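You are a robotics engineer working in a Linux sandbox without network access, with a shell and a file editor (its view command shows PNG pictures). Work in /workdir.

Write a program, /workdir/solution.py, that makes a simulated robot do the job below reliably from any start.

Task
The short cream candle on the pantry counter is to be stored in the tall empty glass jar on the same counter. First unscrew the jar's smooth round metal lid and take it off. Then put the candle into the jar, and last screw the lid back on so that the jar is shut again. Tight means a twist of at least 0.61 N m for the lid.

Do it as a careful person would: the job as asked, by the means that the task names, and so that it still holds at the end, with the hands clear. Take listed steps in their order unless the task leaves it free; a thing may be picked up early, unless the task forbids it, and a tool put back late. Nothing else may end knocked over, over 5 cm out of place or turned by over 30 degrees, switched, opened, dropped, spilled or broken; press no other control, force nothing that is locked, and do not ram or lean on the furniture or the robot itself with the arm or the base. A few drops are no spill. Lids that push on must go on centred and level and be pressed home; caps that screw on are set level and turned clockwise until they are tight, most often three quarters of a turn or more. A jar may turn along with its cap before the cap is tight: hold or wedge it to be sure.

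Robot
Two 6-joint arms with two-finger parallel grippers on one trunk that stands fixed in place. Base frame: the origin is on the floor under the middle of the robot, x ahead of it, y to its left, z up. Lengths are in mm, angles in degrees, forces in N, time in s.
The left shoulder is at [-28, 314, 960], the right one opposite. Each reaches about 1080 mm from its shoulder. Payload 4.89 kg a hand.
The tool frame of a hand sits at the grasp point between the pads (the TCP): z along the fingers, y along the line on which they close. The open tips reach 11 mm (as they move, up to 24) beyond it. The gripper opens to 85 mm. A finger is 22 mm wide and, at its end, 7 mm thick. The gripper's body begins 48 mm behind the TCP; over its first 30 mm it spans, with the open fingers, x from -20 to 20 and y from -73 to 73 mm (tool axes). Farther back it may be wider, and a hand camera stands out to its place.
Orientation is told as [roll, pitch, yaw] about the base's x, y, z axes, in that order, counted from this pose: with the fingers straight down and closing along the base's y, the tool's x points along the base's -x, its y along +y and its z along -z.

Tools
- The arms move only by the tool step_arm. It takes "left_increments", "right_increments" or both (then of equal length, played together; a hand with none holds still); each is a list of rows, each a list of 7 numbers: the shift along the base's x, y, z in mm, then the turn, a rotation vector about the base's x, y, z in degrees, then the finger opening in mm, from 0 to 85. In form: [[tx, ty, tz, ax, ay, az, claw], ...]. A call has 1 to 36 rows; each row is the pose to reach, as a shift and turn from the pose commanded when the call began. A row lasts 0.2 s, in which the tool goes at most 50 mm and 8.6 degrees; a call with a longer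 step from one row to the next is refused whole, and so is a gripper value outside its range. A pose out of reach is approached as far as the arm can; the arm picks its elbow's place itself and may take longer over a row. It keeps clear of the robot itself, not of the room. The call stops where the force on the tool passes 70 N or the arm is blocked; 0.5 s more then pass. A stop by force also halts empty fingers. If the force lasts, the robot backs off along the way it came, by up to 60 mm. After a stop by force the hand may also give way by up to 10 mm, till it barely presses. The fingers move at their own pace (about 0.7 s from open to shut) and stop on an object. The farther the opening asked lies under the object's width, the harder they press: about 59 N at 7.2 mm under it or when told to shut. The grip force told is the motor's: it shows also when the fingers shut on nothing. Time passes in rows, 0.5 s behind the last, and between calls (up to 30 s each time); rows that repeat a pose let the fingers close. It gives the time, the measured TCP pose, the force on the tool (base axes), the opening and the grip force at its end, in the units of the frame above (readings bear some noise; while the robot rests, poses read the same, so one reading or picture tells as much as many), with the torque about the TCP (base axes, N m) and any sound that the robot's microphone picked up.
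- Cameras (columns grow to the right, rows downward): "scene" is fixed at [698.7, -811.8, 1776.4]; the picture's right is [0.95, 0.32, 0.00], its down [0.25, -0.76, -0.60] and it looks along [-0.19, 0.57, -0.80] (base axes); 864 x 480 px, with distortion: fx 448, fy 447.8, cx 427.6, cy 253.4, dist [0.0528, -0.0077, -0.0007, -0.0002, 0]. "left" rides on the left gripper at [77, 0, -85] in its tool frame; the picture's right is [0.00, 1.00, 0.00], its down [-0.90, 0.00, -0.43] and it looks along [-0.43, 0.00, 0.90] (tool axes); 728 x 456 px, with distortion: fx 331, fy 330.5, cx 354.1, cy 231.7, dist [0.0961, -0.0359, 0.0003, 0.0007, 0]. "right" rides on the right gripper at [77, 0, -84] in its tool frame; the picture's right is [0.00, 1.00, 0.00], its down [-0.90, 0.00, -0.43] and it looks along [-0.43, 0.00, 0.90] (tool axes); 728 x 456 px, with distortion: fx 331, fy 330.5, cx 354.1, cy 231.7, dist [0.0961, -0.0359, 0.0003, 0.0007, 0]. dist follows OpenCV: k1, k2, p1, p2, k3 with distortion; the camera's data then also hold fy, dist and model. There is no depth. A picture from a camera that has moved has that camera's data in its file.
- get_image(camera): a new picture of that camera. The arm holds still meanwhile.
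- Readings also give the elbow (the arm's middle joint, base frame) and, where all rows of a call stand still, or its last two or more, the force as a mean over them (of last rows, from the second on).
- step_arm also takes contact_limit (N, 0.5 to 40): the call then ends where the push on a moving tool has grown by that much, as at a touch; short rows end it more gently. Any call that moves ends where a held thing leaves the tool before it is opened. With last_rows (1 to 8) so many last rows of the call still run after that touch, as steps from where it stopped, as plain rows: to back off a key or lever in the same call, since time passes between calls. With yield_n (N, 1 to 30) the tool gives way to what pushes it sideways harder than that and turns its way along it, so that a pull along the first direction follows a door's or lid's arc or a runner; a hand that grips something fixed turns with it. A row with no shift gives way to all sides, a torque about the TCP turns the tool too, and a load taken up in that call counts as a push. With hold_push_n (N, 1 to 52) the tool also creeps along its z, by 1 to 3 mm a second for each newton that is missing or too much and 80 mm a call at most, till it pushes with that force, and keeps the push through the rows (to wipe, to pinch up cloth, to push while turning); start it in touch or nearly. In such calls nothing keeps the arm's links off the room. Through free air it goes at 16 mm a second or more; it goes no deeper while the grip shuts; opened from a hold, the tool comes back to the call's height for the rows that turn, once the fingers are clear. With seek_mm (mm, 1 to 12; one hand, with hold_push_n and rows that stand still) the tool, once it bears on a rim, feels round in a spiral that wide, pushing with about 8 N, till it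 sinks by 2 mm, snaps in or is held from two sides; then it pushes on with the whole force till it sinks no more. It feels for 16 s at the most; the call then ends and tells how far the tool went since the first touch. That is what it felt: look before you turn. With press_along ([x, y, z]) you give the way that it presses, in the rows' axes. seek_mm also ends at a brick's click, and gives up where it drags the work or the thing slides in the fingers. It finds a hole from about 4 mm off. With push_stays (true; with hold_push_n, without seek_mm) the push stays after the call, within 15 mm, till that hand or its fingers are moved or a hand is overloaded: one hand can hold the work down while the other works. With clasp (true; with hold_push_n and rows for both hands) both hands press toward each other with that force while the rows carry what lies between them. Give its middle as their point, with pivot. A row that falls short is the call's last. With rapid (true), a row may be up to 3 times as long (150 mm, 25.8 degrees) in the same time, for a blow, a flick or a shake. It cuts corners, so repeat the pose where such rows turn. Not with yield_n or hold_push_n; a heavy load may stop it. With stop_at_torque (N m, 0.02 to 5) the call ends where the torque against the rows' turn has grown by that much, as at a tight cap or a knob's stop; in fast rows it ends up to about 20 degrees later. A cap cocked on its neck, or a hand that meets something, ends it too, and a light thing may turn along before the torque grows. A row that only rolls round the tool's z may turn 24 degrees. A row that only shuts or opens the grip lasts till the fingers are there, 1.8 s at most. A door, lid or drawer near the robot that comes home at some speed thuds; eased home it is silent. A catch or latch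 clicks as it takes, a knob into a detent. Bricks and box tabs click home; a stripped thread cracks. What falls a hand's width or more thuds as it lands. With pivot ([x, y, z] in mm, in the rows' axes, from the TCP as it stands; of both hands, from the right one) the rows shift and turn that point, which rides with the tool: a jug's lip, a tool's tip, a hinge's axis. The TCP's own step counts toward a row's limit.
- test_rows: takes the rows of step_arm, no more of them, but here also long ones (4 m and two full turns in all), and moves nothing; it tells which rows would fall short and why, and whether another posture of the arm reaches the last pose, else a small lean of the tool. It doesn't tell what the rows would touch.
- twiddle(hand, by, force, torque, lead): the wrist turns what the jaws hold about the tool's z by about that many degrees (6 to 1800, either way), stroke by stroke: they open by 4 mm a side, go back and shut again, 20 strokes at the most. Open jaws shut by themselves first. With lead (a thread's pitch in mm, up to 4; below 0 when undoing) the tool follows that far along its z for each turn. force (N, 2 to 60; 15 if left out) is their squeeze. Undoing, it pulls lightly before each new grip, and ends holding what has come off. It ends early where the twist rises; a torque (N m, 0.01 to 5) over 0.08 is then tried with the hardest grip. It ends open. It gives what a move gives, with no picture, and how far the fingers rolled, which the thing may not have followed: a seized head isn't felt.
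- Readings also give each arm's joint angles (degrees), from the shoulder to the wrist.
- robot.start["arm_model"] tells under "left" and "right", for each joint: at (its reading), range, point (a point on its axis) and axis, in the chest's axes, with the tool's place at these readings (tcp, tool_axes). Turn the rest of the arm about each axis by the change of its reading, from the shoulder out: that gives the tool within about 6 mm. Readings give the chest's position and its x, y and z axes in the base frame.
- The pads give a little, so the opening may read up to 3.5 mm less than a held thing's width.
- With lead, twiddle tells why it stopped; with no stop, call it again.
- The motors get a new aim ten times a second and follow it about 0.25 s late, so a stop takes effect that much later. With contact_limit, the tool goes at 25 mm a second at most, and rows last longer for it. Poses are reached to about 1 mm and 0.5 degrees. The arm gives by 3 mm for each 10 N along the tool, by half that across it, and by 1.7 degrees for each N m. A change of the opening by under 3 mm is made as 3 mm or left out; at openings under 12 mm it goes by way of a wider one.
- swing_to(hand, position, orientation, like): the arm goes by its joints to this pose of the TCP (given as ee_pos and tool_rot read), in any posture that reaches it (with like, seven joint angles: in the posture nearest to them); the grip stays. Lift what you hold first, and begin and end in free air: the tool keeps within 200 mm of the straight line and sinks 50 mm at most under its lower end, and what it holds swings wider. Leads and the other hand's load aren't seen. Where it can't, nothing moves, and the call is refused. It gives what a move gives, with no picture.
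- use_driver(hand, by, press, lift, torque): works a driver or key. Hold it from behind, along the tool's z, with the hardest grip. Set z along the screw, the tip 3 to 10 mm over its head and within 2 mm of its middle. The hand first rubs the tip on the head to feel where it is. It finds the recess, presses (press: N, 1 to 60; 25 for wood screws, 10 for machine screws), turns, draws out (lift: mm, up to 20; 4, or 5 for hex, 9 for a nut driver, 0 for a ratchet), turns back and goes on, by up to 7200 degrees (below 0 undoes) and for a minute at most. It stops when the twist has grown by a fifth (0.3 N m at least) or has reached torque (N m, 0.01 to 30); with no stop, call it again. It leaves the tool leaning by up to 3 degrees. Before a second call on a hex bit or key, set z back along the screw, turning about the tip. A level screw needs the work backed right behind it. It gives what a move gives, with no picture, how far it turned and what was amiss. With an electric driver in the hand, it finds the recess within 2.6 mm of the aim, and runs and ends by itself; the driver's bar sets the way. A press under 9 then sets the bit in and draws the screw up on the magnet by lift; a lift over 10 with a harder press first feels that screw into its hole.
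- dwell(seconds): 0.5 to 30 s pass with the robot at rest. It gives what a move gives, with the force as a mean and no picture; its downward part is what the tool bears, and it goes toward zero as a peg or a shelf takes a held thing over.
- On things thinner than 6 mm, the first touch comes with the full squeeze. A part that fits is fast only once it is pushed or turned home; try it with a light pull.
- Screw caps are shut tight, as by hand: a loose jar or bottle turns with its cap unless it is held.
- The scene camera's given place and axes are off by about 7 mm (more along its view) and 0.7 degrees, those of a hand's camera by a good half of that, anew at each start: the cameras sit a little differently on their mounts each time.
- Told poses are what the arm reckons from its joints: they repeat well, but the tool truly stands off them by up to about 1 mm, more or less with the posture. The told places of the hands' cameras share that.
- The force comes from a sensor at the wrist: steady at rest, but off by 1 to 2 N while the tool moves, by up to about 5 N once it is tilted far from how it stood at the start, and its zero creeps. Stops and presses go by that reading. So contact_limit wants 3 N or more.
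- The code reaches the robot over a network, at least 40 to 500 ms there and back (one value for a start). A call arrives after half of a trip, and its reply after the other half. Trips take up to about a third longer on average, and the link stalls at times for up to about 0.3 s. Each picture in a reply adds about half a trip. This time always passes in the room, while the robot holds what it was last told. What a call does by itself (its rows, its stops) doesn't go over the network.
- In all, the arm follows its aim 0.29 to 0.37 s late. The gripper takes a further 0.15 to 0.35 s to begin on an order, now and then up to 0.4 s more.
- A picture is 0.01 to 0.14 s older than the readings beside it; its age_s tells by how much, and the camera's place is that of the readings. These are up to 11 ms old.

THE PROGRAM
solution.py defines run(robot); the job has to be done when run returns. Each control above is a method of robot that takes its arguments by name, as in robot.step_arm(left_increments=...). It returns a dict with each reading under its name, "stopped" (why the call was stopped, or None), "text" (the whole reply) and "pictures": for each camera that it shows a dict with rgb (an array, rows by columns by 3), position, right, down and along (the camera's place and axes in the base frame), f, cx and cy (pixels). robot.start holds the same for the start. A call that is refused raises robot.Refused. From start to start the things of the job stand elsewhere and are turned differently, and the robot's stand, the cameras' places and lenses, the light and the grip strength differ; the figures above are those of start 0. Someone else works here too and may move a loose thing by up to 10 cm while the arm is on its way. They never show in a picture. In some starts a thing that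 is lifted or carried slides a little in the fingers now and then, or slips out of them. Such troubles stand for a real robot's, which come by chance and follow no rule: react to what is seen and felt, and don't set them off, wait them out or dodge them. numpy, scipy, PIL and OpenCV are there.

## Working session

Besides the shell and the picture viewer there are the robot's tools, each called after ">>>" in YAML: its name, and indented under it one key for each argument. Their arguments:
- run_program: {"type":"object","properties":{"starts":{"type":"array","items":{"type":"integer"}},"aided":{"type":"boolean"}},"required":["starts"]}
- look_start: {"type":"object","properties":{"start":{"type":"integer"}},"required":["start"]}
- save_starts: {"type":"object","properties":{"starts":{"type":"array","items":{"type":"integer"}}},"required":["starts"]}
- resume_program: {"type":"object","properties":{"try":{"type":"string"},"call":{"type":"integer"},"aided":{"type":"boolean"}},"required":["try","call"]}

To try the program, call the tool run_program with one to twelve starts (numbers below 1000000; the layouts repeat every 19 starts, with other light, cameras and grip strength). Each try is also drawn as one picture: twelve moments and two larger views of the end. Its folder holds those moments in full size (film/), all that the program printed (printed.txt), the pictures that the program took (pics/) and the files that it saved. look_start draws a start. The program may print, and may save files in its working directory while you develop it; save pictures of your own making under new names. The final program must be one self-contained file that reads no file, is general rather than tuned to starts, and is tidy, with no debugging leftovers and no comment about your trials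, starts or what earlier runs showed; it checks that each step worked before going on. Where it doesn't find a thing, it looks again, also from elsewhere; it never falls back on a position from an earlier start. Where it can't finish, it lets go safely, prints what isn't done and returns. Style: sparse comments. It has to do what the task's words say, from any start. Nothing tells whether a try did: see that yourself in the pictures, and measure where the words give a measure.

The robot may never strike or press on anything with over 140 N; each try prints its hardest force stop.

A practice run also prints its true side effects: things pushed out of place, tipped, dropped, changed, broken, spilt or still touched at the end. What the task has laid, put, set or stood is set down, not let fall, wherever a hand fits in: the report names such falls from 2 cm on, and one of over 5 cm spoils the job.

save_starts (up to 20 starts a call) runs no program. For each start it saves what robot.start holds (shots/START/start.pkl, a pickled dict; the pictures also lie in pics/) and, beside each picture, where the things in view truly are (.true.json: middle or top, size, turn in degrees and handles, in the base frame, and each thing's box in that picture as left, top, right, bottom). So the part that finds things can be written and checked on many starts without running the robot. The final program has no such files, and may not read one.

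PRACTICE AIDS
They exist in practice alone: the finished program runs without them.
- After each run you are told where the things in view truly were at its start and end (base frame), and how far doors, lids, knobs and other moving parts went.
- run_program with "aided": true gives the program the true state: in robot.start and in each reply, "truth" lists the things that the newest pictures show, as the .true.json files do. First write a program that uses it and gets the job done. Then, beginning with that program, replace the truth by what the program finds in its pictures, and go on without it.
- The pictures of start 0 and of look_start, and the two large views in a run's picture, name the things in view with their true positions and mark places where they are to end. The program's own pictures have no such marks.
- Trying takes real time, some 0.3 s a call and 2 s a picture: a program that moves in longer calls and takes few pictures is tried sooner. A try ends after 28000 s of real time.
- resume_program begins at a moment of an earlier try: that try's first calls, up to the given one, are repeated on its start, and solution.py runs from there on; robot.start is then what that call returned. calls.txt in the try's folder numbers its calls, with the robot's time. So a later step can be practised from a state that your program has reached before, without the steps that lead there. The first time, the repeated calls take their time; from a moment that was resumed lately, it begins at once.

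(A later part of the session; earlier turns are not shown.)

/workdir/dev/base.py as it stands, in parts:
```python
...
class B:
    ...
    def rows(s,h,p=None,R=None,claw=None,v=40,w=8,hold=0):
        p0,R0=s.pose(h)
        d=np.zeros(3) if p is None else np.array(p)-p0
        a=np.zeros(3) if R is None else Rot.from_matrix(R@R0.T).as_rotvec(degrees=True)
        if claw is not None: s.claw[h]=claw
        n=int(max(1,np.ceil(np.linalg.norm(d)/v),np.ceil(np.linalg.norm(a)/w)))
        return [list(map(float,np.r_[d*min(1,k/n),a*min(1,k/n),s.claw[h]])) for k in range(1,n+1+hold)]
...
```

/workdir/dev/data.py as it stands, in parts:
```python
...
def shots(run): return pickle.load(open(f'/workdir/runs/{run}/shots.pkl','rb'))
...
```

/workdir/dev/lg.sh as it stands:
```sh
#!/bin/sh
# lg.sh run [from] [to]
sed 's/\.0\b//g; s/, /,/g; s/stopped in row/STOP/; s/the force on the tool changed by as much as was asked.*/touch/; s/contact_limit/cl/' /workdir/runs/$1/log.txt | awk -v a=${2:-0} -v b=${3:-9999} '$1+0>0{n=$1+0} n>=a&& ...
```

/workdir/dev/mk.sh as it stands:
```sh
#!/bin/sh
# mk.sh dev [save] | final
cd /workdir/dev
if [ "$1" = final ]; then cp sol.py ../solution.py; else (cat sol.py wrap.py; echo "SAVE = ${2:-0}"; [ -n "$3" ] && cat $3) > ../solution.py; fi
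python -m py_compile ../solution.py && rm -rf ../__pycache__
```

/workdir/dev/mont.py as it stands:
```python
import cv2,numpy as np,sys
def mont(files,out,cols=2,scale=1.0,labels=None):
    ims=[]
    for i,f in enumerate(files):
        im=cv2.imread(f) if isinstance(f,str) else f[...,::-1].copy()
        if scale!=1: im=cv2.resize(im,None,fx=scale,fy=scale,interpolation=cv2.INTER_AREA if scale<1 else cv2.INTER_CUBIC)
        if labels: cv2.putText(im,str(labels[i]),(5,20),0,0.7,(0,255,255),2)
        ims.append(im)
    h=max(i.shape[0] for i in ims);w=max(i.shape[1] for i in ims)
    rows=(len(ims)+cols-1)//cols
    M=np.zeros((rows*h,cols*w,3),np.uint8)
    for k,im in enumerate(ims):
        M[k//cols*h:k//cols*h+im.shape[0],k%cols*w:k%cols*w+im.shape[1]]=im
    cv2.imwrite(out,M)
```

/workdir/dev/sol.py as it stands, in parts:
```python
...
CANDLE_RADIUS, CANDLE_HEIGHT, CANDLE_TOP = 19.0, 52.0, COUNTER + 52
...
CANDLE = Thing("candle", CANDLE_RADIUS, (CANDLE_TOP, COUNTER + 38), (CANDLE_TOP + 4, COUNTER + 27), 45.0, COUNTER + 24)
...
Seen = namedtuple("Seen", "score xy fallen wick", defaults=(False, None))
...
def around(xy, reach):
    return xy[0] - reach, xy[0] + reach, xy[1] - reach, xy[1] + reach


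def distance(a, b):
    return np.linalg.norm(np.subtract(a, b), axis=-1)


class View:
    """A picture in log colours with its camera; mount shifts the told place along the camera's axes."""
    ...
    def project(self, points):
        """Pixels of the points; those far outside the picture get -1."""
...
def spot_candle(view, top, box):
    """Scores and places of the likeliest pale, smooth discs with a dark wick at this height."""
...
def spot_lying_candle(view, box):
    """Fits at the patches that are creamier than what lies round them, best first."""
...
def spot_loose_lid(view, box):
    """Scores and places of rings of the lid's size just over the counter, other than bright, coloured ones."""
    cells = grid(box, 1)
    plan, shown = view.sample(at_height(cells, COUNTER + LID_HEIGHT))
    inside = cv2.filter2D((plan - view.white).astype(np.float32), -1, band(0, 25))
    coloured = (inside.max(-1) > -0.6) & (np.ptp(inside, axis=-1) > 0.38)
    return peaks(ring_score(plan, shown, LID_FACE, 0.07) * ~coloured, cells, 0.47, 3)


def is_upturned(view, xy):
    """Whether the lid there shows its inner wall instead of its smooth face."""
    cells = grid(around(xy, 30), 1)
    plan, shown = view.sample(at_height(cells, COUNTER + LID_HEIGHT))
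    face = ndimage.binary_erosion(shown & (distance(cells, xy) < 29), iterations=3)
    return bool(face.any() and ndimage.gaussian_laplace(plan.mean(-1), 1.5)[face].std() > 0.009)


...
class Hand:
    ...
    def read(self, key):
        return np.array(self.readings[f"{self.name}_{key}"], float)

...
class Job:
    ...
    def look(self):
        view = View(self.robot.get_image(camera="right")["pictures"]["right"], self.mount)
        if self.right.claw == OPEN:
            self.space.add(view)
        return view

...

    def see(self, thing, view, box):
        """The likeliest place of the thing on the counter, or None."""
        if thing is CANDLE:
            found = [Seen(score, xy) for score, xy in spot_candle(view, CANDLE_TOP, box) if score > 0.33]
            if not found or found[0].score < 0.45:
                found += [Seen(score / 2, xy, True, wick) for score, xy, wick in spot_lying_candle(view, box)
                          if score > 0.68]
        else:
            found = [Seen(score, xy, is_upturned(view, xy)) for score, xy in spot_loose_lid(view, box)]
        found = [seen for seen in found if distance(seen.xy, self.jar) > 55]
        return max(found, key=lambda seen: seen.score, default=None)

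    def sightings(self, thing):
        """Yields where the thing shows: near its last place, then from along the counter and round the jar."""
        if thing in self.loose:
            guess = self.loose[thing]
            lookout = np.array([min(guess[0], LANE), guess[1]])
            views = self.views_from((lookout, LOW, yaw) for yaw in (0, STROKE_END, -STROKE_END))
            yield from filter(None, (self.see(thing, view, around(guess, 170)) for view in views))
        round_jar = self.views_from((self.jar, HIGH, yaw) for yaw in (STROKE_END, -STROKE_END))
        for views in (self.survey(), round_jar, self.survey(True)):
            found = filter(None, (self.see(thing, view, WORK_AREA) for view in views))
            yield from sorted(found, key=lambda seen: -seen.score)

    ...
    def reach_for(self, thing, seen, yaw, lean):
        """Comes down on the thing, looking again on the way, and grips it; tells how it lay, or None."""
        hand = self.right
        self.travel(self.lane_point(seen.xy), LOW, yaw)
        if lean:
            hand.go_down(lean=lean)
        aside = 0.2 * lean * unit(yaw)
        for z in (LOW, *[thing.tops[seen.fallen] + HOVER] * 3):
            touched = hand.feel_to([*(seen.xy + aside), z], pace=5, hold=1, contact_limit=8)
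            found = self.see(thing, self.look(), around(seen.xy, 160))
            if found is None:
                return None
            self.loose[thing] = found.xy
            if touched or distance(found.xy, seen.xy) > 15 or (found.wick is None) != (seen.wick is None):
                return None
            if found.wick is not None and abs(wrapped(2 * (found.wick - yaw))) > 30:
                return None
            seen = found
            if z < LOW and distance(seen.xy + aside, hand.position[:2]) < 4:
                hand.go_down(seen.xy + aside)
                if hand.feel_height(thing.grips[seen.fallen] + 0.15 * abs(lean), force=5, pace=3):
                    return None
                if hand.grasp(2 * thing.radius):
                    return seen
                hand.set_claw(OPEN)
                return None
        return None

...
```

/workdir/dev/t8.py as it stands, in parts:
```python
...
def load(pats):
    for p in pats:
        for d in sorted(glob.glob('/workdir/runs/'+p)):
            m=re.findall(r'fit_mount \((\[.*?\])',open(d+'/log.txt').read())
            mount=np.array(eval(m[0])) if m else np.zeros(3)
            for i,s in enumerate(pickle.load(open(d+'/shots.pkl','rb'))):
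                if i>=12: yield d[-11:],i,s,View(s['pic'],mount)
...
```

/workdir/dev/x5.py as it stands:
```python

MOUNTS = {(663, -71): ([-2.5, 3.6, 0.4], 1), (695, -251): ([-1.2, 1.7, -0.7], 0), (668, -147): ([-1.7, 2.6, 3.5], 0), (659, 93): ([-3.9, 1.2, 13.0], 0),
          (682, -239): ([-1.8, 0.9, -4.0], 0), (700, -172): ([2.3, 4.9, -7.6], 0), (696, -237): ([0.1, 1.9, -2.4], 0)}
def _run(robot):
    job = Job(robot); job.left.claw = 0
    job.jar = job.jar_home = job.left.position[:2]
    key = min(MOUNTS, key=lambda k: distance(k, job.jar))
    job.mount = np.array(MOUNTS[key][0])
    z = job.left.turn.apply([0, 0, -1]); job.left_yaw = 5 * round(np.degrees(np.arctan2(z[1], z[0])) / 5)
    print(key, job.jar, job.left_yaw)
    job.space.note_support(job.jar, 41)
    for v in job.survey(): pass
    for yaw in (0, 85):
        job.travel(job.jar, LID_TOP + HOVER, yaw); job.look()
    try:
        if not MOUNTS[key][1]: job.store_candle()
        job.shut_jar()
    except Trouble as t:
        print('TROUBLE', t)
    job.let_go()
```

```bash
cd /workdir/dev && ./lg.sh 027_start45 60 84 150 | sed 's/ F \[[^]]*\]//; s/Mz [-0-9.]* //' | grep -v "spot_candle" | grep -v "take>sightings  t"; python - <<'EOF'
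import pickle,numpy as np,cv2
from mont import mont
from sol import *
S=pickle.load(open('/workdir/runs/029_start60/shots.pkl','rb'))
a=S[9]['pic']['rgb'].copy(); v=View(S[9]['pic'],np.array([0.1,1.9,-2.4])); p=v.project(np.array([591,-339,927.]))
cv2.circle(a,(int(p[0]),int(p[1])),6,(255,0,0),1)
T=pickle.load(open('/workdir/runs/027_start45/shots.pkl','rb'))
print([(i,s['tag']) for i,s in enumerate(T)][13:19])
mont([a,T[15]['pic']['rgb'],T[16]['pic']['rgb']],'m.jpg',2,1.0,['60/9','45/15','45/16'])
EOF
```

```text
62 PIC 13 take>sightings j[695,-131,962]/-153/0 l[733,-372,882]/146/0 c[695,-131,905]/-173/0
     = see (0.66,[733,-375],False,None)
     = plan_grip ([695,-131],-85,0)
63 R take>reach_for  t262 [733.4,-374.2,1139.5] [0.1,0,-84.8] w 85.1 0  
64 R take>reach_for  t264 [732.4,-374.3,1085.2] [0,0,-84.7] w 85.1 0.1  
65 R take>reach_for {'cl': 8} t265 [733.7,-373.8,1085] [0.1,0,-84.7] w 85.1 0.2  
66 PIC 14 take>reach_for j[695,-131,962]/-153/0 l[733,-372,882]/146/0 c[695,-131,905]/-173/0
     = see (0.63,[732,-370],False,None)
67 R take>reach_for {'cl': 8} t273 [731.4,-370.2,917.2] [0.1,0,-84.7] w 85.1 0  
68 PIC 15 take>reach_for j[695,-132,962]/-153/0 l[733,-372,882]/146/0 c[695,-131,905]/-173/0
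     = see (0.48,[733,-372],False,None)
69 R take>reach_for  t275 [733.2,-372.1,917.2] [0.1,0,-84.7] w 85.1 0.1  
70 R take>reach_for {'cl': 5} t278 [733.3,-371.9,894.4] [0.1,0,-84.7] w 85.1 0  
71 R take>reach_for  t280 [733.7,-371.9,894.8] [-0.3,-0.1,-85] w 66.3 63.2  
72 R shut_jar>seat_lid  t282 [733,-371.5,1084.3] [-0.1,-0.1,-85] w 66.3 61.3  
73 R shut_jar>seat_lid  t284 [733.1,-371.5,1140.7] [0.2,0.2,-85] w 66.3 61.9  
74 R shut_jar>seat_lid  t290 [694.6,-131.9,1139.6] [0.1,0.1,84.8] w 66.3 62  
75 R shut_jar>seat_lid  t291 [694.5,-131.3,1092.1] [-0.2,0,85.1] w 66.3 61.5  
76 PIC 16 seat_lid>held_lid j[695,-132,962]/-153/0 l[695,-131,1087]/-44/0 c[695,-131,905]/-173/0
     = spot_lid ([694.7,-130.5,1092.8],'lean 0.3 score 73')
     = parking_place ([784,-251],45)
77 R seat_lid>park  t293 [694.7,-131.2,1140] [0.3,-0.3,85.1] w 66.3 62.2  
78 R seat_lid>park  t295 [745.4,-250.9,1139.5] [-0.4,0.3,45.3] w 66.3 61.6  
79 R seat_lid>park  t297 [744.8,-251.2,1085.5] [0.1,-0.2,44.9] w 66.3 62  
80 R seat_lid>park  t298 [784.2,-250.9,1084.9] [0.1,0,45.4] w 66.3 61.6  
81 PIC 17 seat_lid>park j[695,-131,962]/-153/0 l[784,-251,1082]/-84/0 c[695,-131,905]/-173/0
     = see None
82 R seat_lid>park  t301 [784.4,-251,964.8] [0.1,0,45.4] w 66.3 61.9  
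83 R seat_lid>park {'cl': 4} t305 [784.5,-251.2,906.4] [0.1,0,45.3] w 66.3 61.7  
84 R seat_lid>park {'cl': 4} t308 [784.4,-251.3,893] [0.1,0,45.3] w 66.3 60.9 STOP 11 (right hand): touch
[(13, 'take>sightings'), (14, 'take>reach_for'), (15, 'take>reach_for'), (16, 'seat_lid>held_lid'), (17, 'seat_lid>park'), (18, 'shut_jar>check_neck')]
```

View /workdir/dev/m.jpg

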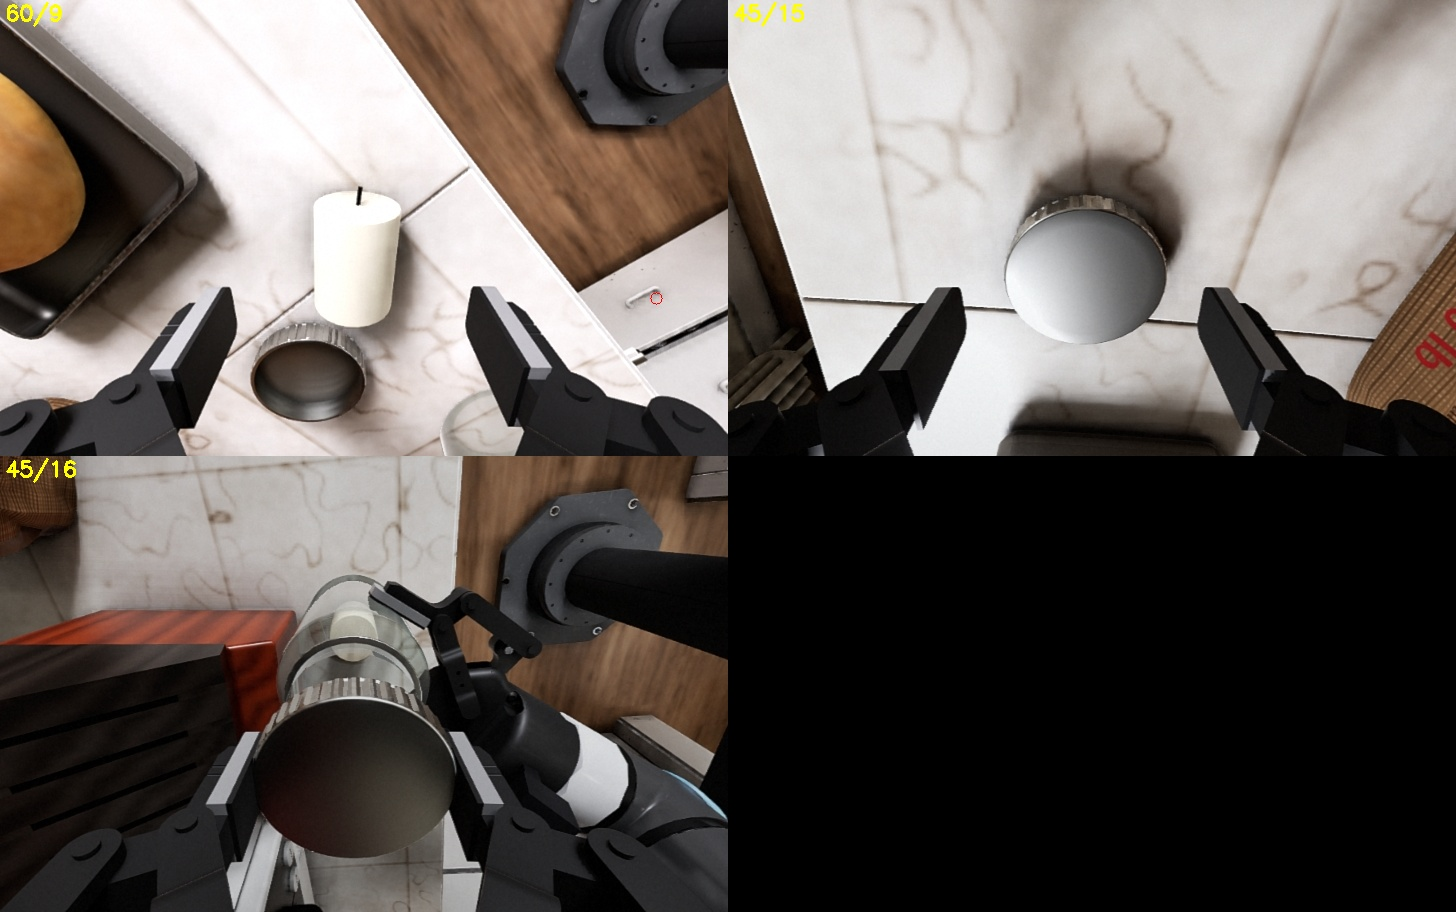

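```bash
cd /workdir/dev && python - <<'EOF'
s=open('sol.py').read()
s=s.replace('* ~coloured, cells, 0.47, 3)','* ~coloured, cells, 0.3, 3)')
old=s[s.index('    def see(self'):s.index('    def sightings')]
new='''    def see(self, thing, view, box, expected=None):
        """The likeliest place of the thing on the counter, or None; where it is expected, less evidence will do."""
        if thing is CANDLE:
            found = [Seen(score, xy) for score, xy in spot_candle(view, CANDLE_TOP, box)]
            found += [Seen(min(score - 0.35, 0.42), xy, True, wick) for score, xy, wick in spot_lying_candle(view, box)]
        else:
            found = [Seen(score - 0.14, xy, is_upturned(view, xy)) for score, xy in spot_loose_lid(view, box)]
        found = [seen for seen in found if distance(seen.xy, self.jar) > 55]
        near = [seen for seen in found if expected is not None and distance(seen.xy, expected) < 0.8 * thing.radius]
        found = [seen for seen in near if seen.score > 0.22] or [seen for seen in found if seen.score > 0.33]
        return max(found, key=lambda seen: seen.score, default=None)

'''
s=s.replace(old,new)
s=s.replace("found = self.see(thing, self.look(), around(seen.xy, 160))","found = self.see(thing, self.look(), around(seen.xy, 160), seen.xy)")
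s=s.replace("""            if touched or distance(found.xy, seen.xy) > 15 or (found.wick is None) != (seen.wick is None):
""","""            moved = distance(found.xy, seen.xy) > 0.8 * thing.radius
            if touched or moved or (found.wick is None) != (seen.wick is None):
""")
s=s.replace("(self.see(thing, view, around(guess, 170)) for view in views)","(self.see(thing, view, around(guess, 170), guess) for view in views)")
open('sol.py','w').write(s)
EOF
cat > t17.py <<'EOF'
import pickle,glob,re,numpy as np,sys,time
from sol import *
MO={'023':[-1.7,2.6,3.5],'024':[-1.2,1.7,-.7],'025':[-2.5,3.6,.4],'026':[2.3,4.9,-7.6],'027':[-1.2,1.7,-.7],'028':[-1.8,.9,-4],'029':[.1,1.9,-2.4],'030':[-3.9,1.2,13.]}
class J: see=Job.see
from collections import Counter
K=Counter();rows=[]
for d in sorted(glob.glob('/workdir/runs/0[123]*')):
    try: S=pickle.load(open(d+'/shots.pkl','rb')); log=open(d+'/log.txt').read()
    except Exception: continue
    name=d.split('/')[-1]; m=re.findall(r'fit_mount \((\[.*?\])',log)
    mount=np.array(eval(m[0])) if m else np.array(MO.get(name[:3],[0]))
    if len(mount)!=3 or name in('021_start50','021_start56','021_start62'): continue
    for i,s in enumerate(S):
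        if m and i<12: continue
        t=s['truth'].get('candle'); 
        if not t or t['centre'][2]>903 or s['cam']!='right' or 'park' in s['tag'] or 'lid' in s['tag']: continue
        v=View(s['pic'],mount); c=np.array(t['centre'][:2],float); px=v.project(np.array([*c,915.]))
        if not(40<px[0]<690 and 40<px[1]<400) or (px[1]>260 and abs(px[0]-354)>90): continue
        j=J(); j.jar=np.array(s['truth']['empty jar']['centre'][:2]); lying=t['tilt']>45
        dd=distance(v.position,[*c,915]); band_=int(dd>170)+int(dd>330)
        up=spot_candle(v,CANDLE_TOP,around(c,160)); ly=spot_lying_candle(v,around(c,160))
        u=max([a for a,x in up if distance(x,c)<25],default=0); l=max([a for a,x,w in ly if distance(x,c)<40],default=0)
        fu=max([a for a,x in up if distance(x,c)>=25 and distance(x,j.jar)>55],default=0); fl=max([a for a,x,w in ly if distance(x,c)>=40 and distance(x,j.jar)>55],default=0)
        rows.append([lying,band_,u,l,fu,fl])
R=np.array(rows); np.save('crows.npy',R); np.set_printoptions(precision=2,suppress=True,linewidth=170)
for ly in (0,1):
    for b in (0,1,2):
        X=R[(R[:,0]==ly)&(R[:,1]==b)]; q=lambda k,p:np.percentile(X[:,k],p)
        print('lying',ly,b,len(X),'up',q(2,[0,5,50,100]),'ly',q(3,[0,5,50,95,100]),'fu',q(4,[90,100]),'fl',q(5,[50,90,100]))
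EOF
time python t17.py
```

```text
lying 0 0 42 up [0.   0.52 0.63 0.78] ly [0.   0.   0.51 0.59 0.68] fu [0.2  0.37] fl [0.43 0.6  0.99]
lying 0 1 109 up [0.   0.29 0.67 0.79] ly [0.   0.   0.48 0.63 0.82] fu [0.24 0.33] fl [0.44 0.59 0.76]
lying 0 2 15 up [0.17 0.19 0.54 0.68] ly [0.42 0.43 0.93 0.98 1.  ] fu [0.21 0.21] fl [0.53 0.55 0.68]
lying 1 0 24 up [0.   0.   0.   0.15] ly [0.78 0.86 0.97 1.07 1.09] fu [0.54 0.55] fl [0.   0.   0.48]
lying 1 1 36 up [0. 0. 0. 0.] ly [0.51 0.57 0.97 1.07 1.08] fu [0.22 0.3 ] fl [0.   0.56 0.75]
lying 1 2 37 up [0. 0. 0. 0.] ly [0.48 0.57 1.02 1.11 1.12] fu [0.28 0.33] fl [0.   0.53 0.66]
real	1m5.561s
user	1m2.353s
sys	0m1.467s
```

```bash
cd /workdir/dev && ./mk.sh dev 1 x5.py
```

```text
(no output)
```

>>> resume_program:
  try: "021_start60"
  call: 164
  aided: true

```text
start 60: the program ran to its end; ended at 678 s after 178 calls; force stops 0; side effects: none; picture: runs/031_start60/film.png
truly, at the start (base frame, mm): empty jar middle [695.0, -237.0, 962.0], turned -21.0 degrees; candle middle [629.0, -412.0, 901.0], turned -107.0 degrees
truly, at the end (base frame, mm): empty jar middle [694.0, -236.0, 962.0], turned -20.0 degrees; candle middle [696.0, -235.0, 905.0], turned -80.0 degrees; lid middle [694.0, -236.0, 1046.0], turned 51.0 degrees; baking cupboard latch middle [595.0, -18.0, 733.0], turned to -0.0 degrees (shut 0.0, open 90.0); microwave start button middle [776.0, 76.0, 949.0], slid to -0.0 (shut 0.0, open 3.0); slotted wooden block middle [837.0, -90.0, 975.0], turned -94.0 degrees; bread roll middle [760.0, -545.0, 902.0]; roll pan middle [760.0, -600.0, 885.0], turned -90.0 degrees; bread roll middle [760.0, -655.0, 902.0]
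truly, parts that move: microwave timer dial turns from 0 (shut) to 180 (open) degrees: 0 at the start, 0 to 0 on the way, 0 at the end; microwave start button slides from 0 (shut) to 3 (open) mm: -0 at the start, -0 to -0 on the way, -0 at the end; microwave stop button slides from 0 (shut) to 3 (open) mm: -0 at the start, -0 to -0 on the way, -0 at the end; baking cupboard latch turns from 0 (shut) to 90 (open) degrees: -0 at the start, -0 to -0 on the way, -0 at the end
(696, -237) [ 695.3 -236.4] -35
The lid was turned by 267 degrees to a twist of 1.06 N m.
```

```bash
cd /workdir/dev && cp sol.py sol_v4.py && ./mk.sh dev 1 && rm -f ../runs/00*/shots.pkl ../runs/01[0-2]*/shots.pkl; du -sh ../runs
```

```text
2.5G	../runs
```

>>> run_program:
  starts: [68,69,70,71,72,73,74,75,76,77,78,79]

```text
start 68: the program ran to its end; ended at 125 s after 70 calls; force stops 0; side effects: none; picture: runs/032_start68/film.png
truly, at the start (base frame, mm): empty jar middle [754.0, -309.0, 962.0], turned -154.0 degrees; candle middle [696.0, -461.0, 901.0], turned -89.0 degrees
truly, at the end (base frame, mm): empty jar middle [754.0, -309.0, 962.0], turned -154.0 degrees; candle middle [696.0, -461.0, 901.0], turned -89.0 degrees; baking cupboard latch middle [645.0, -18.0, 733.0], turned to -0.0 degrees (shut 0.0, open 90.0); lid middle [779.0, -419.0, 882.0], turned 155.0 degrees; slotted wooden block middle [887.0, -90.0, 975.0], turned -94.0 degrees; microwave start button middle [826.0, 76.0, 949.0], slid to -0.0 (shut 0.0, open 3.0); microwave timer dial middle [819.0, 94.0, 1012.0], turned to 0.0 degrees (shut 0.0, open 180.0); microwave stop button middle [826.0, 113.0, 949.0], slid to -0.0 (shut 0.0, open 3.0); bread roll middle [810.0,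 -545.0, 902.0]
truly, parts that move: microwave timer dial turns from 0 (shut) to 180 (open) degrees: 0 at the start, 0 to 0 on the way, 0 at the end; microwave stop button slides from 0 (shut) to 3 (open) mm: -0 at the start, -0 to -0 on the way, -0 at the end; microwave door turns from 0 (shut) to 95 (open) degrees: 0 at the start, 0 to 0 on the way, 0 at the end; microwave start button slides from 0 (shut) to 3 (open) mm: -0 at the start, -0 to -0 on the way, -0 at the end; baking cupboard latch turns from 0 (shut) to 90 (open) degrees: -0 at the start, -0 to -0 on the way, -0 at the end
Stopped, as there was no free place for the lid. Not done: taking the lid off, putting the candle in, screwing the lid on.

start 69: the program ran to its end; ended at 322 s after 142 calls; force stops 0; side effects: none; picture: runs/032_start69/film.png
truly, at the start (base frame, mm): empty jar middle [699.0, 24.0, 962.0], turned 82.0 degrees; candle middle [638.0, -357.0, 901.0], turned -145.0 degrees; lid middle [699.0, 24.0, 1045.0], turned 82.0 degrees
truly, at the end (base frame, mm): empty jar middle [700.0, 25.0, 962.0], turned 83.0 degrees; candle middle [701.0, 25.0, 905.0], turned -159.0 degrees; lid middle [700.0, 25.0, 1046.0], turned 158.0 degrees; microwave stop button middle [776.0, 63.0, 949.0], slid to -0.0 (shut 0.0, open 3.0); microwave timer dial middle [769.0, 44.0, 1012.0], turned to 0.0 degrees (shut 0.0, open 180.0); microwave start button middle [776.0, 26.0, 949.0], slid to -0.0 (shut 0.0, open 3.0); microwave door middle [788.0, 255.0, 987.0], turned to 0.0 degrees (shut 0.0, open 95.0); baking cupboard latch middle [595.0, -68.0, 733.0], turned to -0.0 degrees (shut 0.0, open 90.0); bread roll middle [760.0, -595.0, 902.0]; microwave middle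 [937.0, 213.0, 989.0], turned -90.0 degrees; toaster browning dial middle [747.0, 514.0, 913.0], turned to 100.0 degrees (shut 0.0, open 250.0); slotted wooden block middle [837.0, -140.0, 975.0], turned -94.0 degrees
truly, parts that move: microwave door turns from 0 (shut) to 95 (open) degrees: 0 at the start, 0 to 0 on the way, 0 at the end; microwave timer dial turns from 0 (shut) to 180 (open) degrees: 0 at the start, 0 to 0 on the way, 0 at the end; microwave stop button slides from 0 (shut) to 3 (open) mm: -0 at the start, -0 to -0 on the way, -0 at the end; microwave start button slides from 0 (shut) to 3 (open) mm: -0 at the start, -0 to -0 on the way, -0 at the end; baking cupboard latch turns from 0 (shut) to 90 (open) degrees: -0 at the start, -0 to -0 on the way, -0 at the end; toaster browning dial turns from 0 (shut) to 250 (open) degrees: 100 at the start, 100 to 100 on the way, 100 at the end
The lid was turned by 263 degrees to a twist of 0.96 N m.
The candle is in the jar and the lid is tight.

start 70: the program ran to its end; ended at 266 s after 129 calls; force stops 0; side effects: none; picture: runs/032_start70/film.png
truly, at the start (base frame, mm): empty jar middle [658.0, 93.0, 962.0], turned -62.0 degrees; candle middle [727.0, -245.0, 901.0], turned -81.0 degrees; lid middle [658.0, 93.0, 1045.0], turned -62.0 degrees
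truly, at the end (base frame, mm): empty jar middle [658.0, 93.0, 962.0], turned -61.0 degrees; candle middle [660.0, 90.0, 905.0], turned -89.0 degrees; lid middle [658.0, 93.0, 1046.0], turned -6.0 degrees; microwave stop button middle [776.0, 113.0, 949.0], slid to -0.0 (shut 0.0, open 3.0); microwave timer dial middle [769.0, 94.0, 1012.0], turned to 0.0 degrees (shut 0.0, open 180.0); microwave door middle [788.0, 305.0, 987.0], turned to 0.0 degrees (shut 0.0, open 95.0); microwave start button middle [776.0, 76.0, 949.0], slid to -0.0 (shut 0.0, open 3.0); baking cupboard latch middle [595.0, -18.0, 733.0], turned to -0.0 degrees (shut 0.0, open 90.0); bread roll middle [760.0, -545.0, 902.0]; roll pan middle [760.0, -600.0, 885.0], turned -90.0 degrees; bread roll middle [760.0, -655.0, 902.0]; toaster browning dial middle [747.0, 564.0, 913.0], turned to 100.0 degrees (shut 0.0, open 250.0)
truly, parts that move: microwave door turns from 0 (shut) to 95 (open) degrees: 0 at the start, 0 to 0 on the way, 0 at the end; microwave timer dial turns from 0 (shut) to 180 (open) degrees: 0 at the start, 0 to 0 on the way, 0 at the end; microwave stop button slides from 0 (shut) to 3 (open) mm: -0 at the start, -0 to -0 on the way, -0 at the end; microwave start button slides from 0 (shut) to 3 (open) mm: -0 at the start, -0 to -0 on the way, -0 at the end; baking cupboard latch turns from 0 (shut) to 90 (open) degrees: -0 at the start, -0 to -0 on the way, -0 at the end; toaster browning dial turns from 0 (shut) to 250 (open) degrees: 100 at the start, 100 to 100 on the way, 100 at the end
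The lid was turned by 263 degrees to a twist of 0.92 N m.
The candle is in the jar and the lid is tight.

start 71: the program ran to its end; ended at 304 s after 133 calls; force stops 0; side effects: none; picture: runs/032_start71/film.png
truly, at the start (base frame, mm): empty jar middle [659.0, -141.0, 962.0], turned -102.0 degrees; candle middle [757.0, -231.0, 901.0], turned -101.0 degrees; lid middle [659.0, -141.0, 1045.0], turned -102.0 degrees; microwave timer dial middle [769.0, 94.0, 1012.0], turned to 0.0 degrees (shut 0.0, open 180.0)
truly, at the end (base frame, mm): empty jar middle [660.0, -140.0, 962.0], turned -103.0 degrees; candle middle [662.0, -139.0, 905.0], turned -97.0 degrees; lid middle [660.0, -140.0, 1046.0], turned -23.0 degrees; baking cupboard latch middle [595.0, -18.0, 733.0], turned to -0.0 degrees (shut 0.0, open 90.0); microwave timer dial middle [769.0, 94.0, 1012.0], turned to 0.0 degrees (shut 0.0, open 180.0); microwave start button middle [776.0, 76.0, 949.0], slid to -0.0 (shut 0.0, open 3.0); microwave stop button middle [776.0, 113.0, 949.0], slid to -0.0 (shut 0.0, open 3.0); slotted wooden block middle [837.0, -90.0, 975.0], turned -94.0 degrees; bread roll middle [760.0, -545.0, 902.0]; roll pan middle [760.0, -600.0, 885.0], turned -90.0 degrees; bread roll middle [760.0, -655.0, 902.0]; microwave door middle [788.0, 305.0, 987.0], turned to 0.0 degrees (shut 0.0, open 95.0)
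truly, parts that move: microwave timer dial turns from 0 (shut) to 180 (open) degrees: 0 at the start, 0 to 0 on the way, 0 at the end; microwave door turns from 0 (shut) to 95 (open) degrees: 0 at the start, 0 to 0 on the way, 0 at the end; microwave stop button slides from 0 (shut) to 3 (open) mm: -0 at the start, -0 to -0 on the way, -0 at the end; microwave start button slides from 0 (shut) to 3 (open) mm: -0 at the start, -0 to -0 on the way, -0 at the end; baking cupboard latch turns from 0 (shut) to 90 (open) degrees: -0 at the start, -0 to -0 on the way, -0 at the end
The lid was turned by 264 degrees to a twist of 0.97 N m.
The candle is in the jar and the lid is tight.

start 72: the program ran to its end; ended at 321 s after 156 calls; force stops 0; side effects: none; picture: runs/032_start72/film.png
truly, at the start (base frame, mm): empty jar middle [682.0, -240.0, 962.0], turned 152.0 degrees; candle middle [650.0, -487.0, 901.0], turned -40.0 degrees; lid middle [682.0, -240.0, 1045.0], turned 152.0 degrees
truly, at the end (base frame, mm): empty jar middle [683.0, -240.0, 962.0], turned 153.0 degrees; candle middle [683.0, -240.0, 905.0], turned -12.0 degrees; lid middle [683.0, -240.0, 1046.0], turned -127.0 degrees; baking cupboard latch middle [595.0, -18.0, 733.0], turned to -0.0 degrees (shut 0.0, open 90.0); microwave start button middle [777.0, 76.0, 949.0], slid to -0.0 (shut 0.0, open 3.0); microwave timer dial middle [769.0, 94.0, 1012.0], turned to 0.0 degrees (shut 0.0, open 180.0); slotted wooden block middle [837.0, -90.0, 975.0], turned -94.0 degrees; microwave stop button middle [777.0, 113.0, 949.0], slid to -0.0 (shut 0.0, open 3.0); bread roll middle [760.0, -545.0, 902.0]; roll pan middle [760.0, -600.0, 885.0], turned -90.0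 degrees; bread roll middle [760.0, -655.0, 902.0]
truly, parts that move: microwave door turns from 0 (shut) to 95 (open) degrees: 0 at the start, 0 to 0 on the way, 0 at the end; microwave timer dial turns from 0 (shut) to 180 (open) degrees: 0 at the start, 0 to 0 on the way, 0 at the end; microwave stop button slides from 0 (shut) to 3 (open) mm: -0 at the start, -0 to -0 on the way, -0 at the end; microwave start button slides from 0 (shut) to 3 (open) mm: -0 at the start, -0 to -0 on the way, -0 at the end; baking cupboard latch turns from 0 (shut) to 90 (open) degrees: -0 at the start, -0 to -0 on the way, -0 at the end
The lid was turned by 262 degrees to a twist of 0.94 N m.
The candle is in the jar and the lid is tight.

start 73: the program ran to its end; ended at 458 s after 221 calls; force stops 0; side effects: none; picture: runs/032_start73/film.png
truly, at the start (base frame, mm): empty jar middle [662.0, -71.0, 962.0], turned -92.0 degrees; candle middle [708.0, -473.0, 901.0], turned 140.0 degrees; lid middle [662.0, -71.0, 1045.0], turned -92.0 degrees
truly, at the end (base frame, mm): empty jar middle [663.0, -71.0, 962.0], turned -92.0 degrees; candle middle [662.0, -72.0, 905.0], turned -121.0 degrees; lid middle [663.0, -71.0, 1046.0], turned -24.0 degrees; microwave timer dial middle [769.0, 44.0, 1012.0], turned to 0.0 degrees (shut 0.0, open 180.0); baking cupboard latch middle [595.0, -68.0, 733.0], turned to -0.0 degrees (shut 0.0, open 90.0); microwave stop button middle [776.0, 63.0, 949.0], slid to -0.0 (shut 0.0, open 3.0); microwave start button middle [776.0, 26.0, 949.0], slid to -0.0 (shut 0.0, open 3.0); microwave door middle [788.0, 255.0, 987.0], turned to 0.0 degrees (shut 0.0, open 95.0); bread roll middle [760.0, -595.0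, 902.0]; slotted wooden block middle [837.0, -140.0, 975.0], turned -94.0 degrees
truly, parts that move: microwave door turns from 0 (shut) to 95 (open) degrees: 0 at the start, 0 to 0 on the way, 0 at the end; microwave timer dial turns from 0 (shut) to 180 (open) degrees: 0 at the start, 0 to 0 on the way, 0 at the end; microwave stop button slides from 0 (shut) to 3 (open) mm: -0 at the start, -0 to -0 on the way, -0 at the end; microwave start button slides from 0 (shut) to 3 (open) mm: -0 at the start, -0 to -0 on the way, -0 at the end; baking cupboard latch turns from 0 (shut) to 90 (open) degrees: -0 at the start, -0 to -0 on the way, -0 at the end
The lid was turned by 265 degrees to a twist of 1.00 N m.
The candle is in the jar and the lid is tight.

start 74: the program ran to its end; ended at 268 s after 140 calls; force stops 0; side effects: none; picture: runs/032_start74/film.png
truly, at the start (base frame, mm): empty jar middle [689.0, -295.0, 962.0], turned 172.0 degrees; candle middle [759.0, -419.0, 901.0], turned 49.0 degrees; microwave timer dial middle [769.0, 44.0, 1012.0], turned to 0.0 degrees (shut 0.0, open 180.0)
truly, at the end (base frame, mm): empty jar middle [688.0, -293.0, 962.0], turned 171.0 degrees; candle middle [686.0, -288.0, 905.0], turned 41.0 degrees; lid middle [688.0, -293.0, 1046.0], turned 172.0 degrees; baking cupboard latch middle [595.0, -68.0, 733.0], turned to -0.0 degrees (shut 0.0, open 90.0); microwave start button middle [776.0, 26.0, 949.0], slid to -0.0 (shut 0.0, open 3.0); slotted wooden block middle [837.0, -140.0, 975.0], turned -94.0 degrees; microwave timer dial middle [769.0, 44.0, 1012.0], turned to 0.0 degrees (shut 0.0, open 180.0); microwave stop button middle [776.0, 63.0, 949.0], slid to -0.0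 (shut 0.0, open 3.0); bread roll middle [760.0, -596.0, 902.0]
truly, parts that move: microwave timer dial turns from 0 (shut) to 180 (open) degrees: 0 at the start, 0 to 0 on the way, 0 at the end; microwave door turns from 0 (shut) to 95 (open) degrees: 0 at the start, 0 to 0 on the way, 0 at the end; microwave stop button slides from 0 (shut) to 3 (open) mm: -0 at the start, -0 to -0 on the way, -0 at the end; microwave start button slides from 0 (shut) to 3 (open) mm: -0 at the start, -0 to -0 on the way, -0 at the end; baking cupboard latch turns from 0 (shut) to 90 (open) degrees: -0 at the start, -0 to -0 on the way, -0 at the end
The lid was turned by 264 degrees to a twist of 0.90 N m.
The candle is in the jar and the lid is tight.

start 75: the program ran to its end; ended at 256 s after 131 calls; force stops 0; side effects: none; picture: runs/032_start75/film.png
truly, at the start (base frame, mm): empty jar middle [646.0, 19.0, 962.0], turned -120.0 degrees; candle middle [751.0, -392.0, 901.0], turned 175.0 degrees; lid middle [646.0, 19.0, 1045.0], turned -120.0 degrees
truly, at the end (base frame, mm): empty jar middle [647.0, 19.0, 962.0], turned -119.0 degrees; candle middle [648.0, 19.0, 905.0], turned 176.0 degrees; lid middle [647.0, 19.0, 1046.0], turned -41.0 degrees; microwave timer dial middle [769.0, 94.0, 1012.0], turned to 0.0 degrees (shut 0.0, open 180.0); microwave stop button middle [776.0, 113.0, 949.0], slid to -0.0 (shut 0.0, open 3.0); microwave start button middle [776.0, 76.0, 949.0], slid to -0.0 (shut 0.0, open 3.0); baking cupboard latch middle [595.0, -18.0, 733.0], turned to -0.0 degrees (shut 0.0, open 90.0); microwave door middle [788.0, 305.0, 987.0], turned to 0.0 degrees (shut 0.0, open 95.0); bread roll middle [760.0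, -545.0, 902.0]; roll pan middle [760.0, -600.0, 885.0], turned -90.0 degrees; bread roll middle [760.0, -655.0, 902.0]; slotted wooden block middle [837.0, -90.0, 975.0], turned -94.0 degrees
truly, parts that move: microwave door turns from 0 (shut) to 95 (open) degrees: 0 at the start, 0 to 0 on the way, 0 at the end; microwave timer dial turns from 0 (shut) to 180 (open) degrees: 0 at the start, 0 to 0 on the way, 0 at the end; microwave stop button slides from 0 (shut) to 3 (open) mm: -0 at the start, -0 to -0 on the way, -0 at the end; microwave start button slides from 0 (shut) to 3 (open) mm: -0 at the start, -0 to -0 on the way, -0 at the end; baking cupboard latch turns from 0 (shut) to 90 (open) degrees: -0 at the start, -0 to -0 on the way, -0 at the end
The lid was turned by 263 degrees to a twist of 0.98 N m.
The candle is in the jar and the lid is tight.

start 76: the program ran to its end; ended at 278 s after 142 calls; force stops 0; side effects: none; picture: runs/032_start76/film.png
truly, at the start (base frame, mm): empty jar middle [659.0, -181.0, 962.0], turned 99.0 degrees; candle middle [632.0, -586.0, 901.0], turned 121.0 degrees; lid middle [659.0, -181.0, 1045.0], turned 99.0 degrees
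truly, at the end (base frame, mm): empty jar middle [659.0, -181.0, 962.0], turned 99.0 degrees; candle middle [660.0, -182.0, 905.0], turned 125.0 degrees; lid middle [659.0, -181.0, 1046.0], turned -178.0 degrees; baking cupboard latch middle [595.0, -18.0, 733.0], turned to -0.0 degrees (shut 0.0, open 90.0); microwave start button middle [776.0, 76.0, 949.0], slid to -0.0 (shut 0.0, open 3.0); microwave timer dial middle [769.0, 94.0, 1012.0], turned to 0.0 degrees (shut 0.0, open 180.0); microwave stop button middle [776.0, 113.0, 949.0], slid to -0.0 (shut 0.0, open 3.0); slotted wooden block middle [837.0, -90.0, 975.0], turned -94.0 degrees; bread roll middle [760.0, -545.0, 902.0]; roll pan middle [760.0, -600.0, 885.0], turned -90.0 degrees; bread roll middle [760.0, -655.0, 902.0]
truly, parts that move: microwave door turns from 0 (shut) to 95 (open) degrees: 0 at the start, 0 to 0 on the way, 0 at the end; microwave timer dial turns from 0 (shut) to 180 (open) degrees: 0 at the start, 0 to 0 on the way, 0 at the end; microwave stop button slides from 0 (shut) to 3 (open) mm: -0 at the start, -0 to -0 on the way, -0 at the end; microwave start button slides from 0 (shut) to 3 (open) mm: -0 at the start, -0 to -0 on the way, -0 at the end; baking cupboard latch turns from 0 (shut) to 90 (open) degrees: -0 at the start, -0 to -0 on the way, -0 at the end; dehydrator door turns from 0 (shut) to 110 (open) degrees: 0 at the start, 0 to 0 on the way, 0 at the end; dehydrator stop button slides from 0 (shut) to 3 (open) mm: -0 at the start, -0 to -0 on the way, -0 at the end; preserves cupboard latch turns from 0 (shut) to 90 (open) degrees: -0 at the start, -0 to -0 on the way, -0 at the end
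The lid was turned by 264 degrees to a twist of 0.98 N m.
The candle is in the jar and the lid is tight.

start 77: the program ran to its end; ended at 259 s after 133 calls; force stops 0; side effects: none; picture: runs/032_start77/film.png
truly, at the start (base frame, mm): empty jar middle [700.0, -172.0, 962.0], turned 168.0 degrees; candle middle [843.0, -287.0, 901.0], turned 154.0 degrees; lid middle [700.0, -172.0, 1045.0], turned 168.0 degrees
truly, at the end (base frame, mm): empty jar middle [700.0, -172.0, 962.0], turned 167.0 degrees; candle middle [707.0, -177.0, 905.0], turned 175.0 degrees; lid middle [700.0, -172.0, 1046.0], turned -124.0 degrees; baking cupboard latch middle [645.0, -18.0, 733.0], turned to -0.0 degrees (shut 0.0, open 90.0); microwave start button middle [826.0, 76.0, 949.0], slid to -0.0 (shut 0.0, open 3.0); microwave timer dial middle [819.0, 94.0, 1012.0], turned to 0.0 degrees (shut 0.0, open 180.0); microwave stop button middle [826.0, 113.0, 949.0], slid to -0.0 (shut 0.0, open 3.0); slotted wooden block middle [887.0, -90.0, 975.0], turned -94.0 degrees; bread roll middle [810.0, -545.0, 902.0]
truly, parts that move: microwave timer dial turns from 0 (shut) to 180 (open) degrees: 0 at the start, 0 to 0 on the way, 0 at the end; microwave stop button slides from 0 (shut) to 3 (open) mm: -0 at the start, -0 to -0 on the way, -0 at the end; microwave door turns from 0 (shut) to 95 (open) degrees: 0 at the start, 0 to 0 on the way, 0 at the end; microwave start button slides from 0 (shut) to 3 (open) mm: -0 at the start, -0 to -0 on the way, -0 at the end; baking cupboard latch turns from 0 (shut) to 90 (open) degrees: -0 at the start, -0 to -0 on the way, -0 at the end
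The lid was turned by 262 degrees to a twist of 0.92 N m.
The candle is in the jar and the lid is tight.

start 78: the program ran to its end; ended at 280 s after 134 calls; force stops 0; side effects: none; picture: runs/032_start78/film.png
truly, at the start (base frame, mm): empty jar middle [653.0, -256.0, 962.0], turned -88.0 degrees; candle middle [651.0, -404.0, 901.0], turned -113.0 degrees; lid middle [653.0, -256.0, 1045.0], turned -88.0 degrees
truly, at the end (base frame, mm): empty jar middle [653.0, -257.0, 962.0], turned -89.0 degrees; candle middle [653.0, -257.0, 905.0], turned -118.0 degrees; lid middle [653.0, -257.0, 1046.0], turned -11.0 degrees; baking cupboard latch middle [595.0, -18.0, 733.0], turned to -0.0 degrees (shut 0.0, open 90.0); microwave start button middle [777.0, 76.0, 949.0], slid to -0.0 (shut 0.0, open 3.0); microwave timer dial middle [769.0, 94.0, 1012.0], turned to 0.0 degrees (shut 0.0, open 180.0); slotted wooden block middle [837.0, -90.0, 975.0], turned -94.0 degrees; bread roll middle [760.0, -545.0, 902.0]; microwave stop button middle [777.0, 113.0, 949.0], slid to -0.0 (shut 0.0, open 3.0); roll pan middle [760.0, -600.0, 885.0], turned -90.0 degrees; bread roll middle [760.0, -655.0, 902.0]
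truly, parts that move: microwave door turns from 0 (shut) to 95 (open) degrees: 0 at the start, 0 to 0 on the way, 0 at the end; microwave timer dial turns from 0 (shut) to 180 (open) degrees: 0 at the start, 0 to 0 on the way, 0 at the end; microwave stop button slides from 0 (shut) to 3 (open) mm: -0 at the start, -0 to -0 on the way, -0 at the end; microwave start button slides from 0 (shut) to 3 (open) mm: -0 at the start, -0 to -0 on the way, -0 at the end; baking cupboard latch turns from 0 (shut) to 90 (open) degrees: -0 at the start, -0 to -0 on the way, -0 at the end
The lid was turned by 264 degrees to a twist of 0.98 N m.
The candle is in the jar and the lid is tight.

start 79: the program ran to its end; ended at 253 s after 134 calls; force stops 0; side effects: none; picture: runs/032_start79/film.png
truly, at the start (base frame, mm): empty jar middle [695.0, -237.0, 962.0], turned -21.0 degrees; candle middle [629.0, -412.0, 901.0], turned -107.0 degrees; lid middle [695.0, -237.0, 1045.0], turned -21.0 degrees
truly, at the end (base frame, mm): empty jar middle [696.0, -237.0, 962.0], turned -22.0 degrees; candle middle [696.0, -235.0, 905.0], turned -112.0 degrees; lid middle [696.0, -237.0, 1046.0], turned 58.0 degrees; baking cupboard latch middle [595.0, -18.0, 733.0], turned to -0.0 degrees (shut 0.0, open 90.0); microwave start button middle [777.0, 76.0, 949.0], slid to -0.0 (shut 0.0, open 3.0); microwave timer dial middle [769.0, 94.0, 1012.0], turned to 0.0 degrees (shut 0.0, open 180.0); slotted wooden block middle [837.0, -90.0, 975.0], turned -94.0 degrees; microwave stop button middle [777.0, 113.0, 949.0], slid to -0.0 (shut 0.0, open 3.0); bread roll middle [760.0, -545.0, 902.0]; roll pan middle [760.0, -600.0, 885.0], turned -90.0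 degrees; bread roll middle [760.0, -655.0, 902.0]
truly, parts that move: microwave door turns from 0 (shut) to 95 (open) degrees: 0 at the start, 0 to 0 on the way, 0 at the end; microwave timer dial turns from 0 (shut) to 180 (open) degrees: 0 at the start, 0 to 0 on the way, 0 at the end; microwave stop button slides from 0 (shut) to 3 (open) mm: -0 at the start, -0 to -0 on the way, -0 at the end; microwave start button slides from 0 (shut) to 3 (open) mm: -0 at the start, -0 to -0 on the way, -0 at the end; baking cupboard latch turns from 0 (shut) to 90 (open) degrees: -0 at the start, -0 to -0 on the way, -0 at the end
The lid was turned by 262 degrees to a twist of 0.93 N m.
The candle is in the jar and the lid is tight.
```

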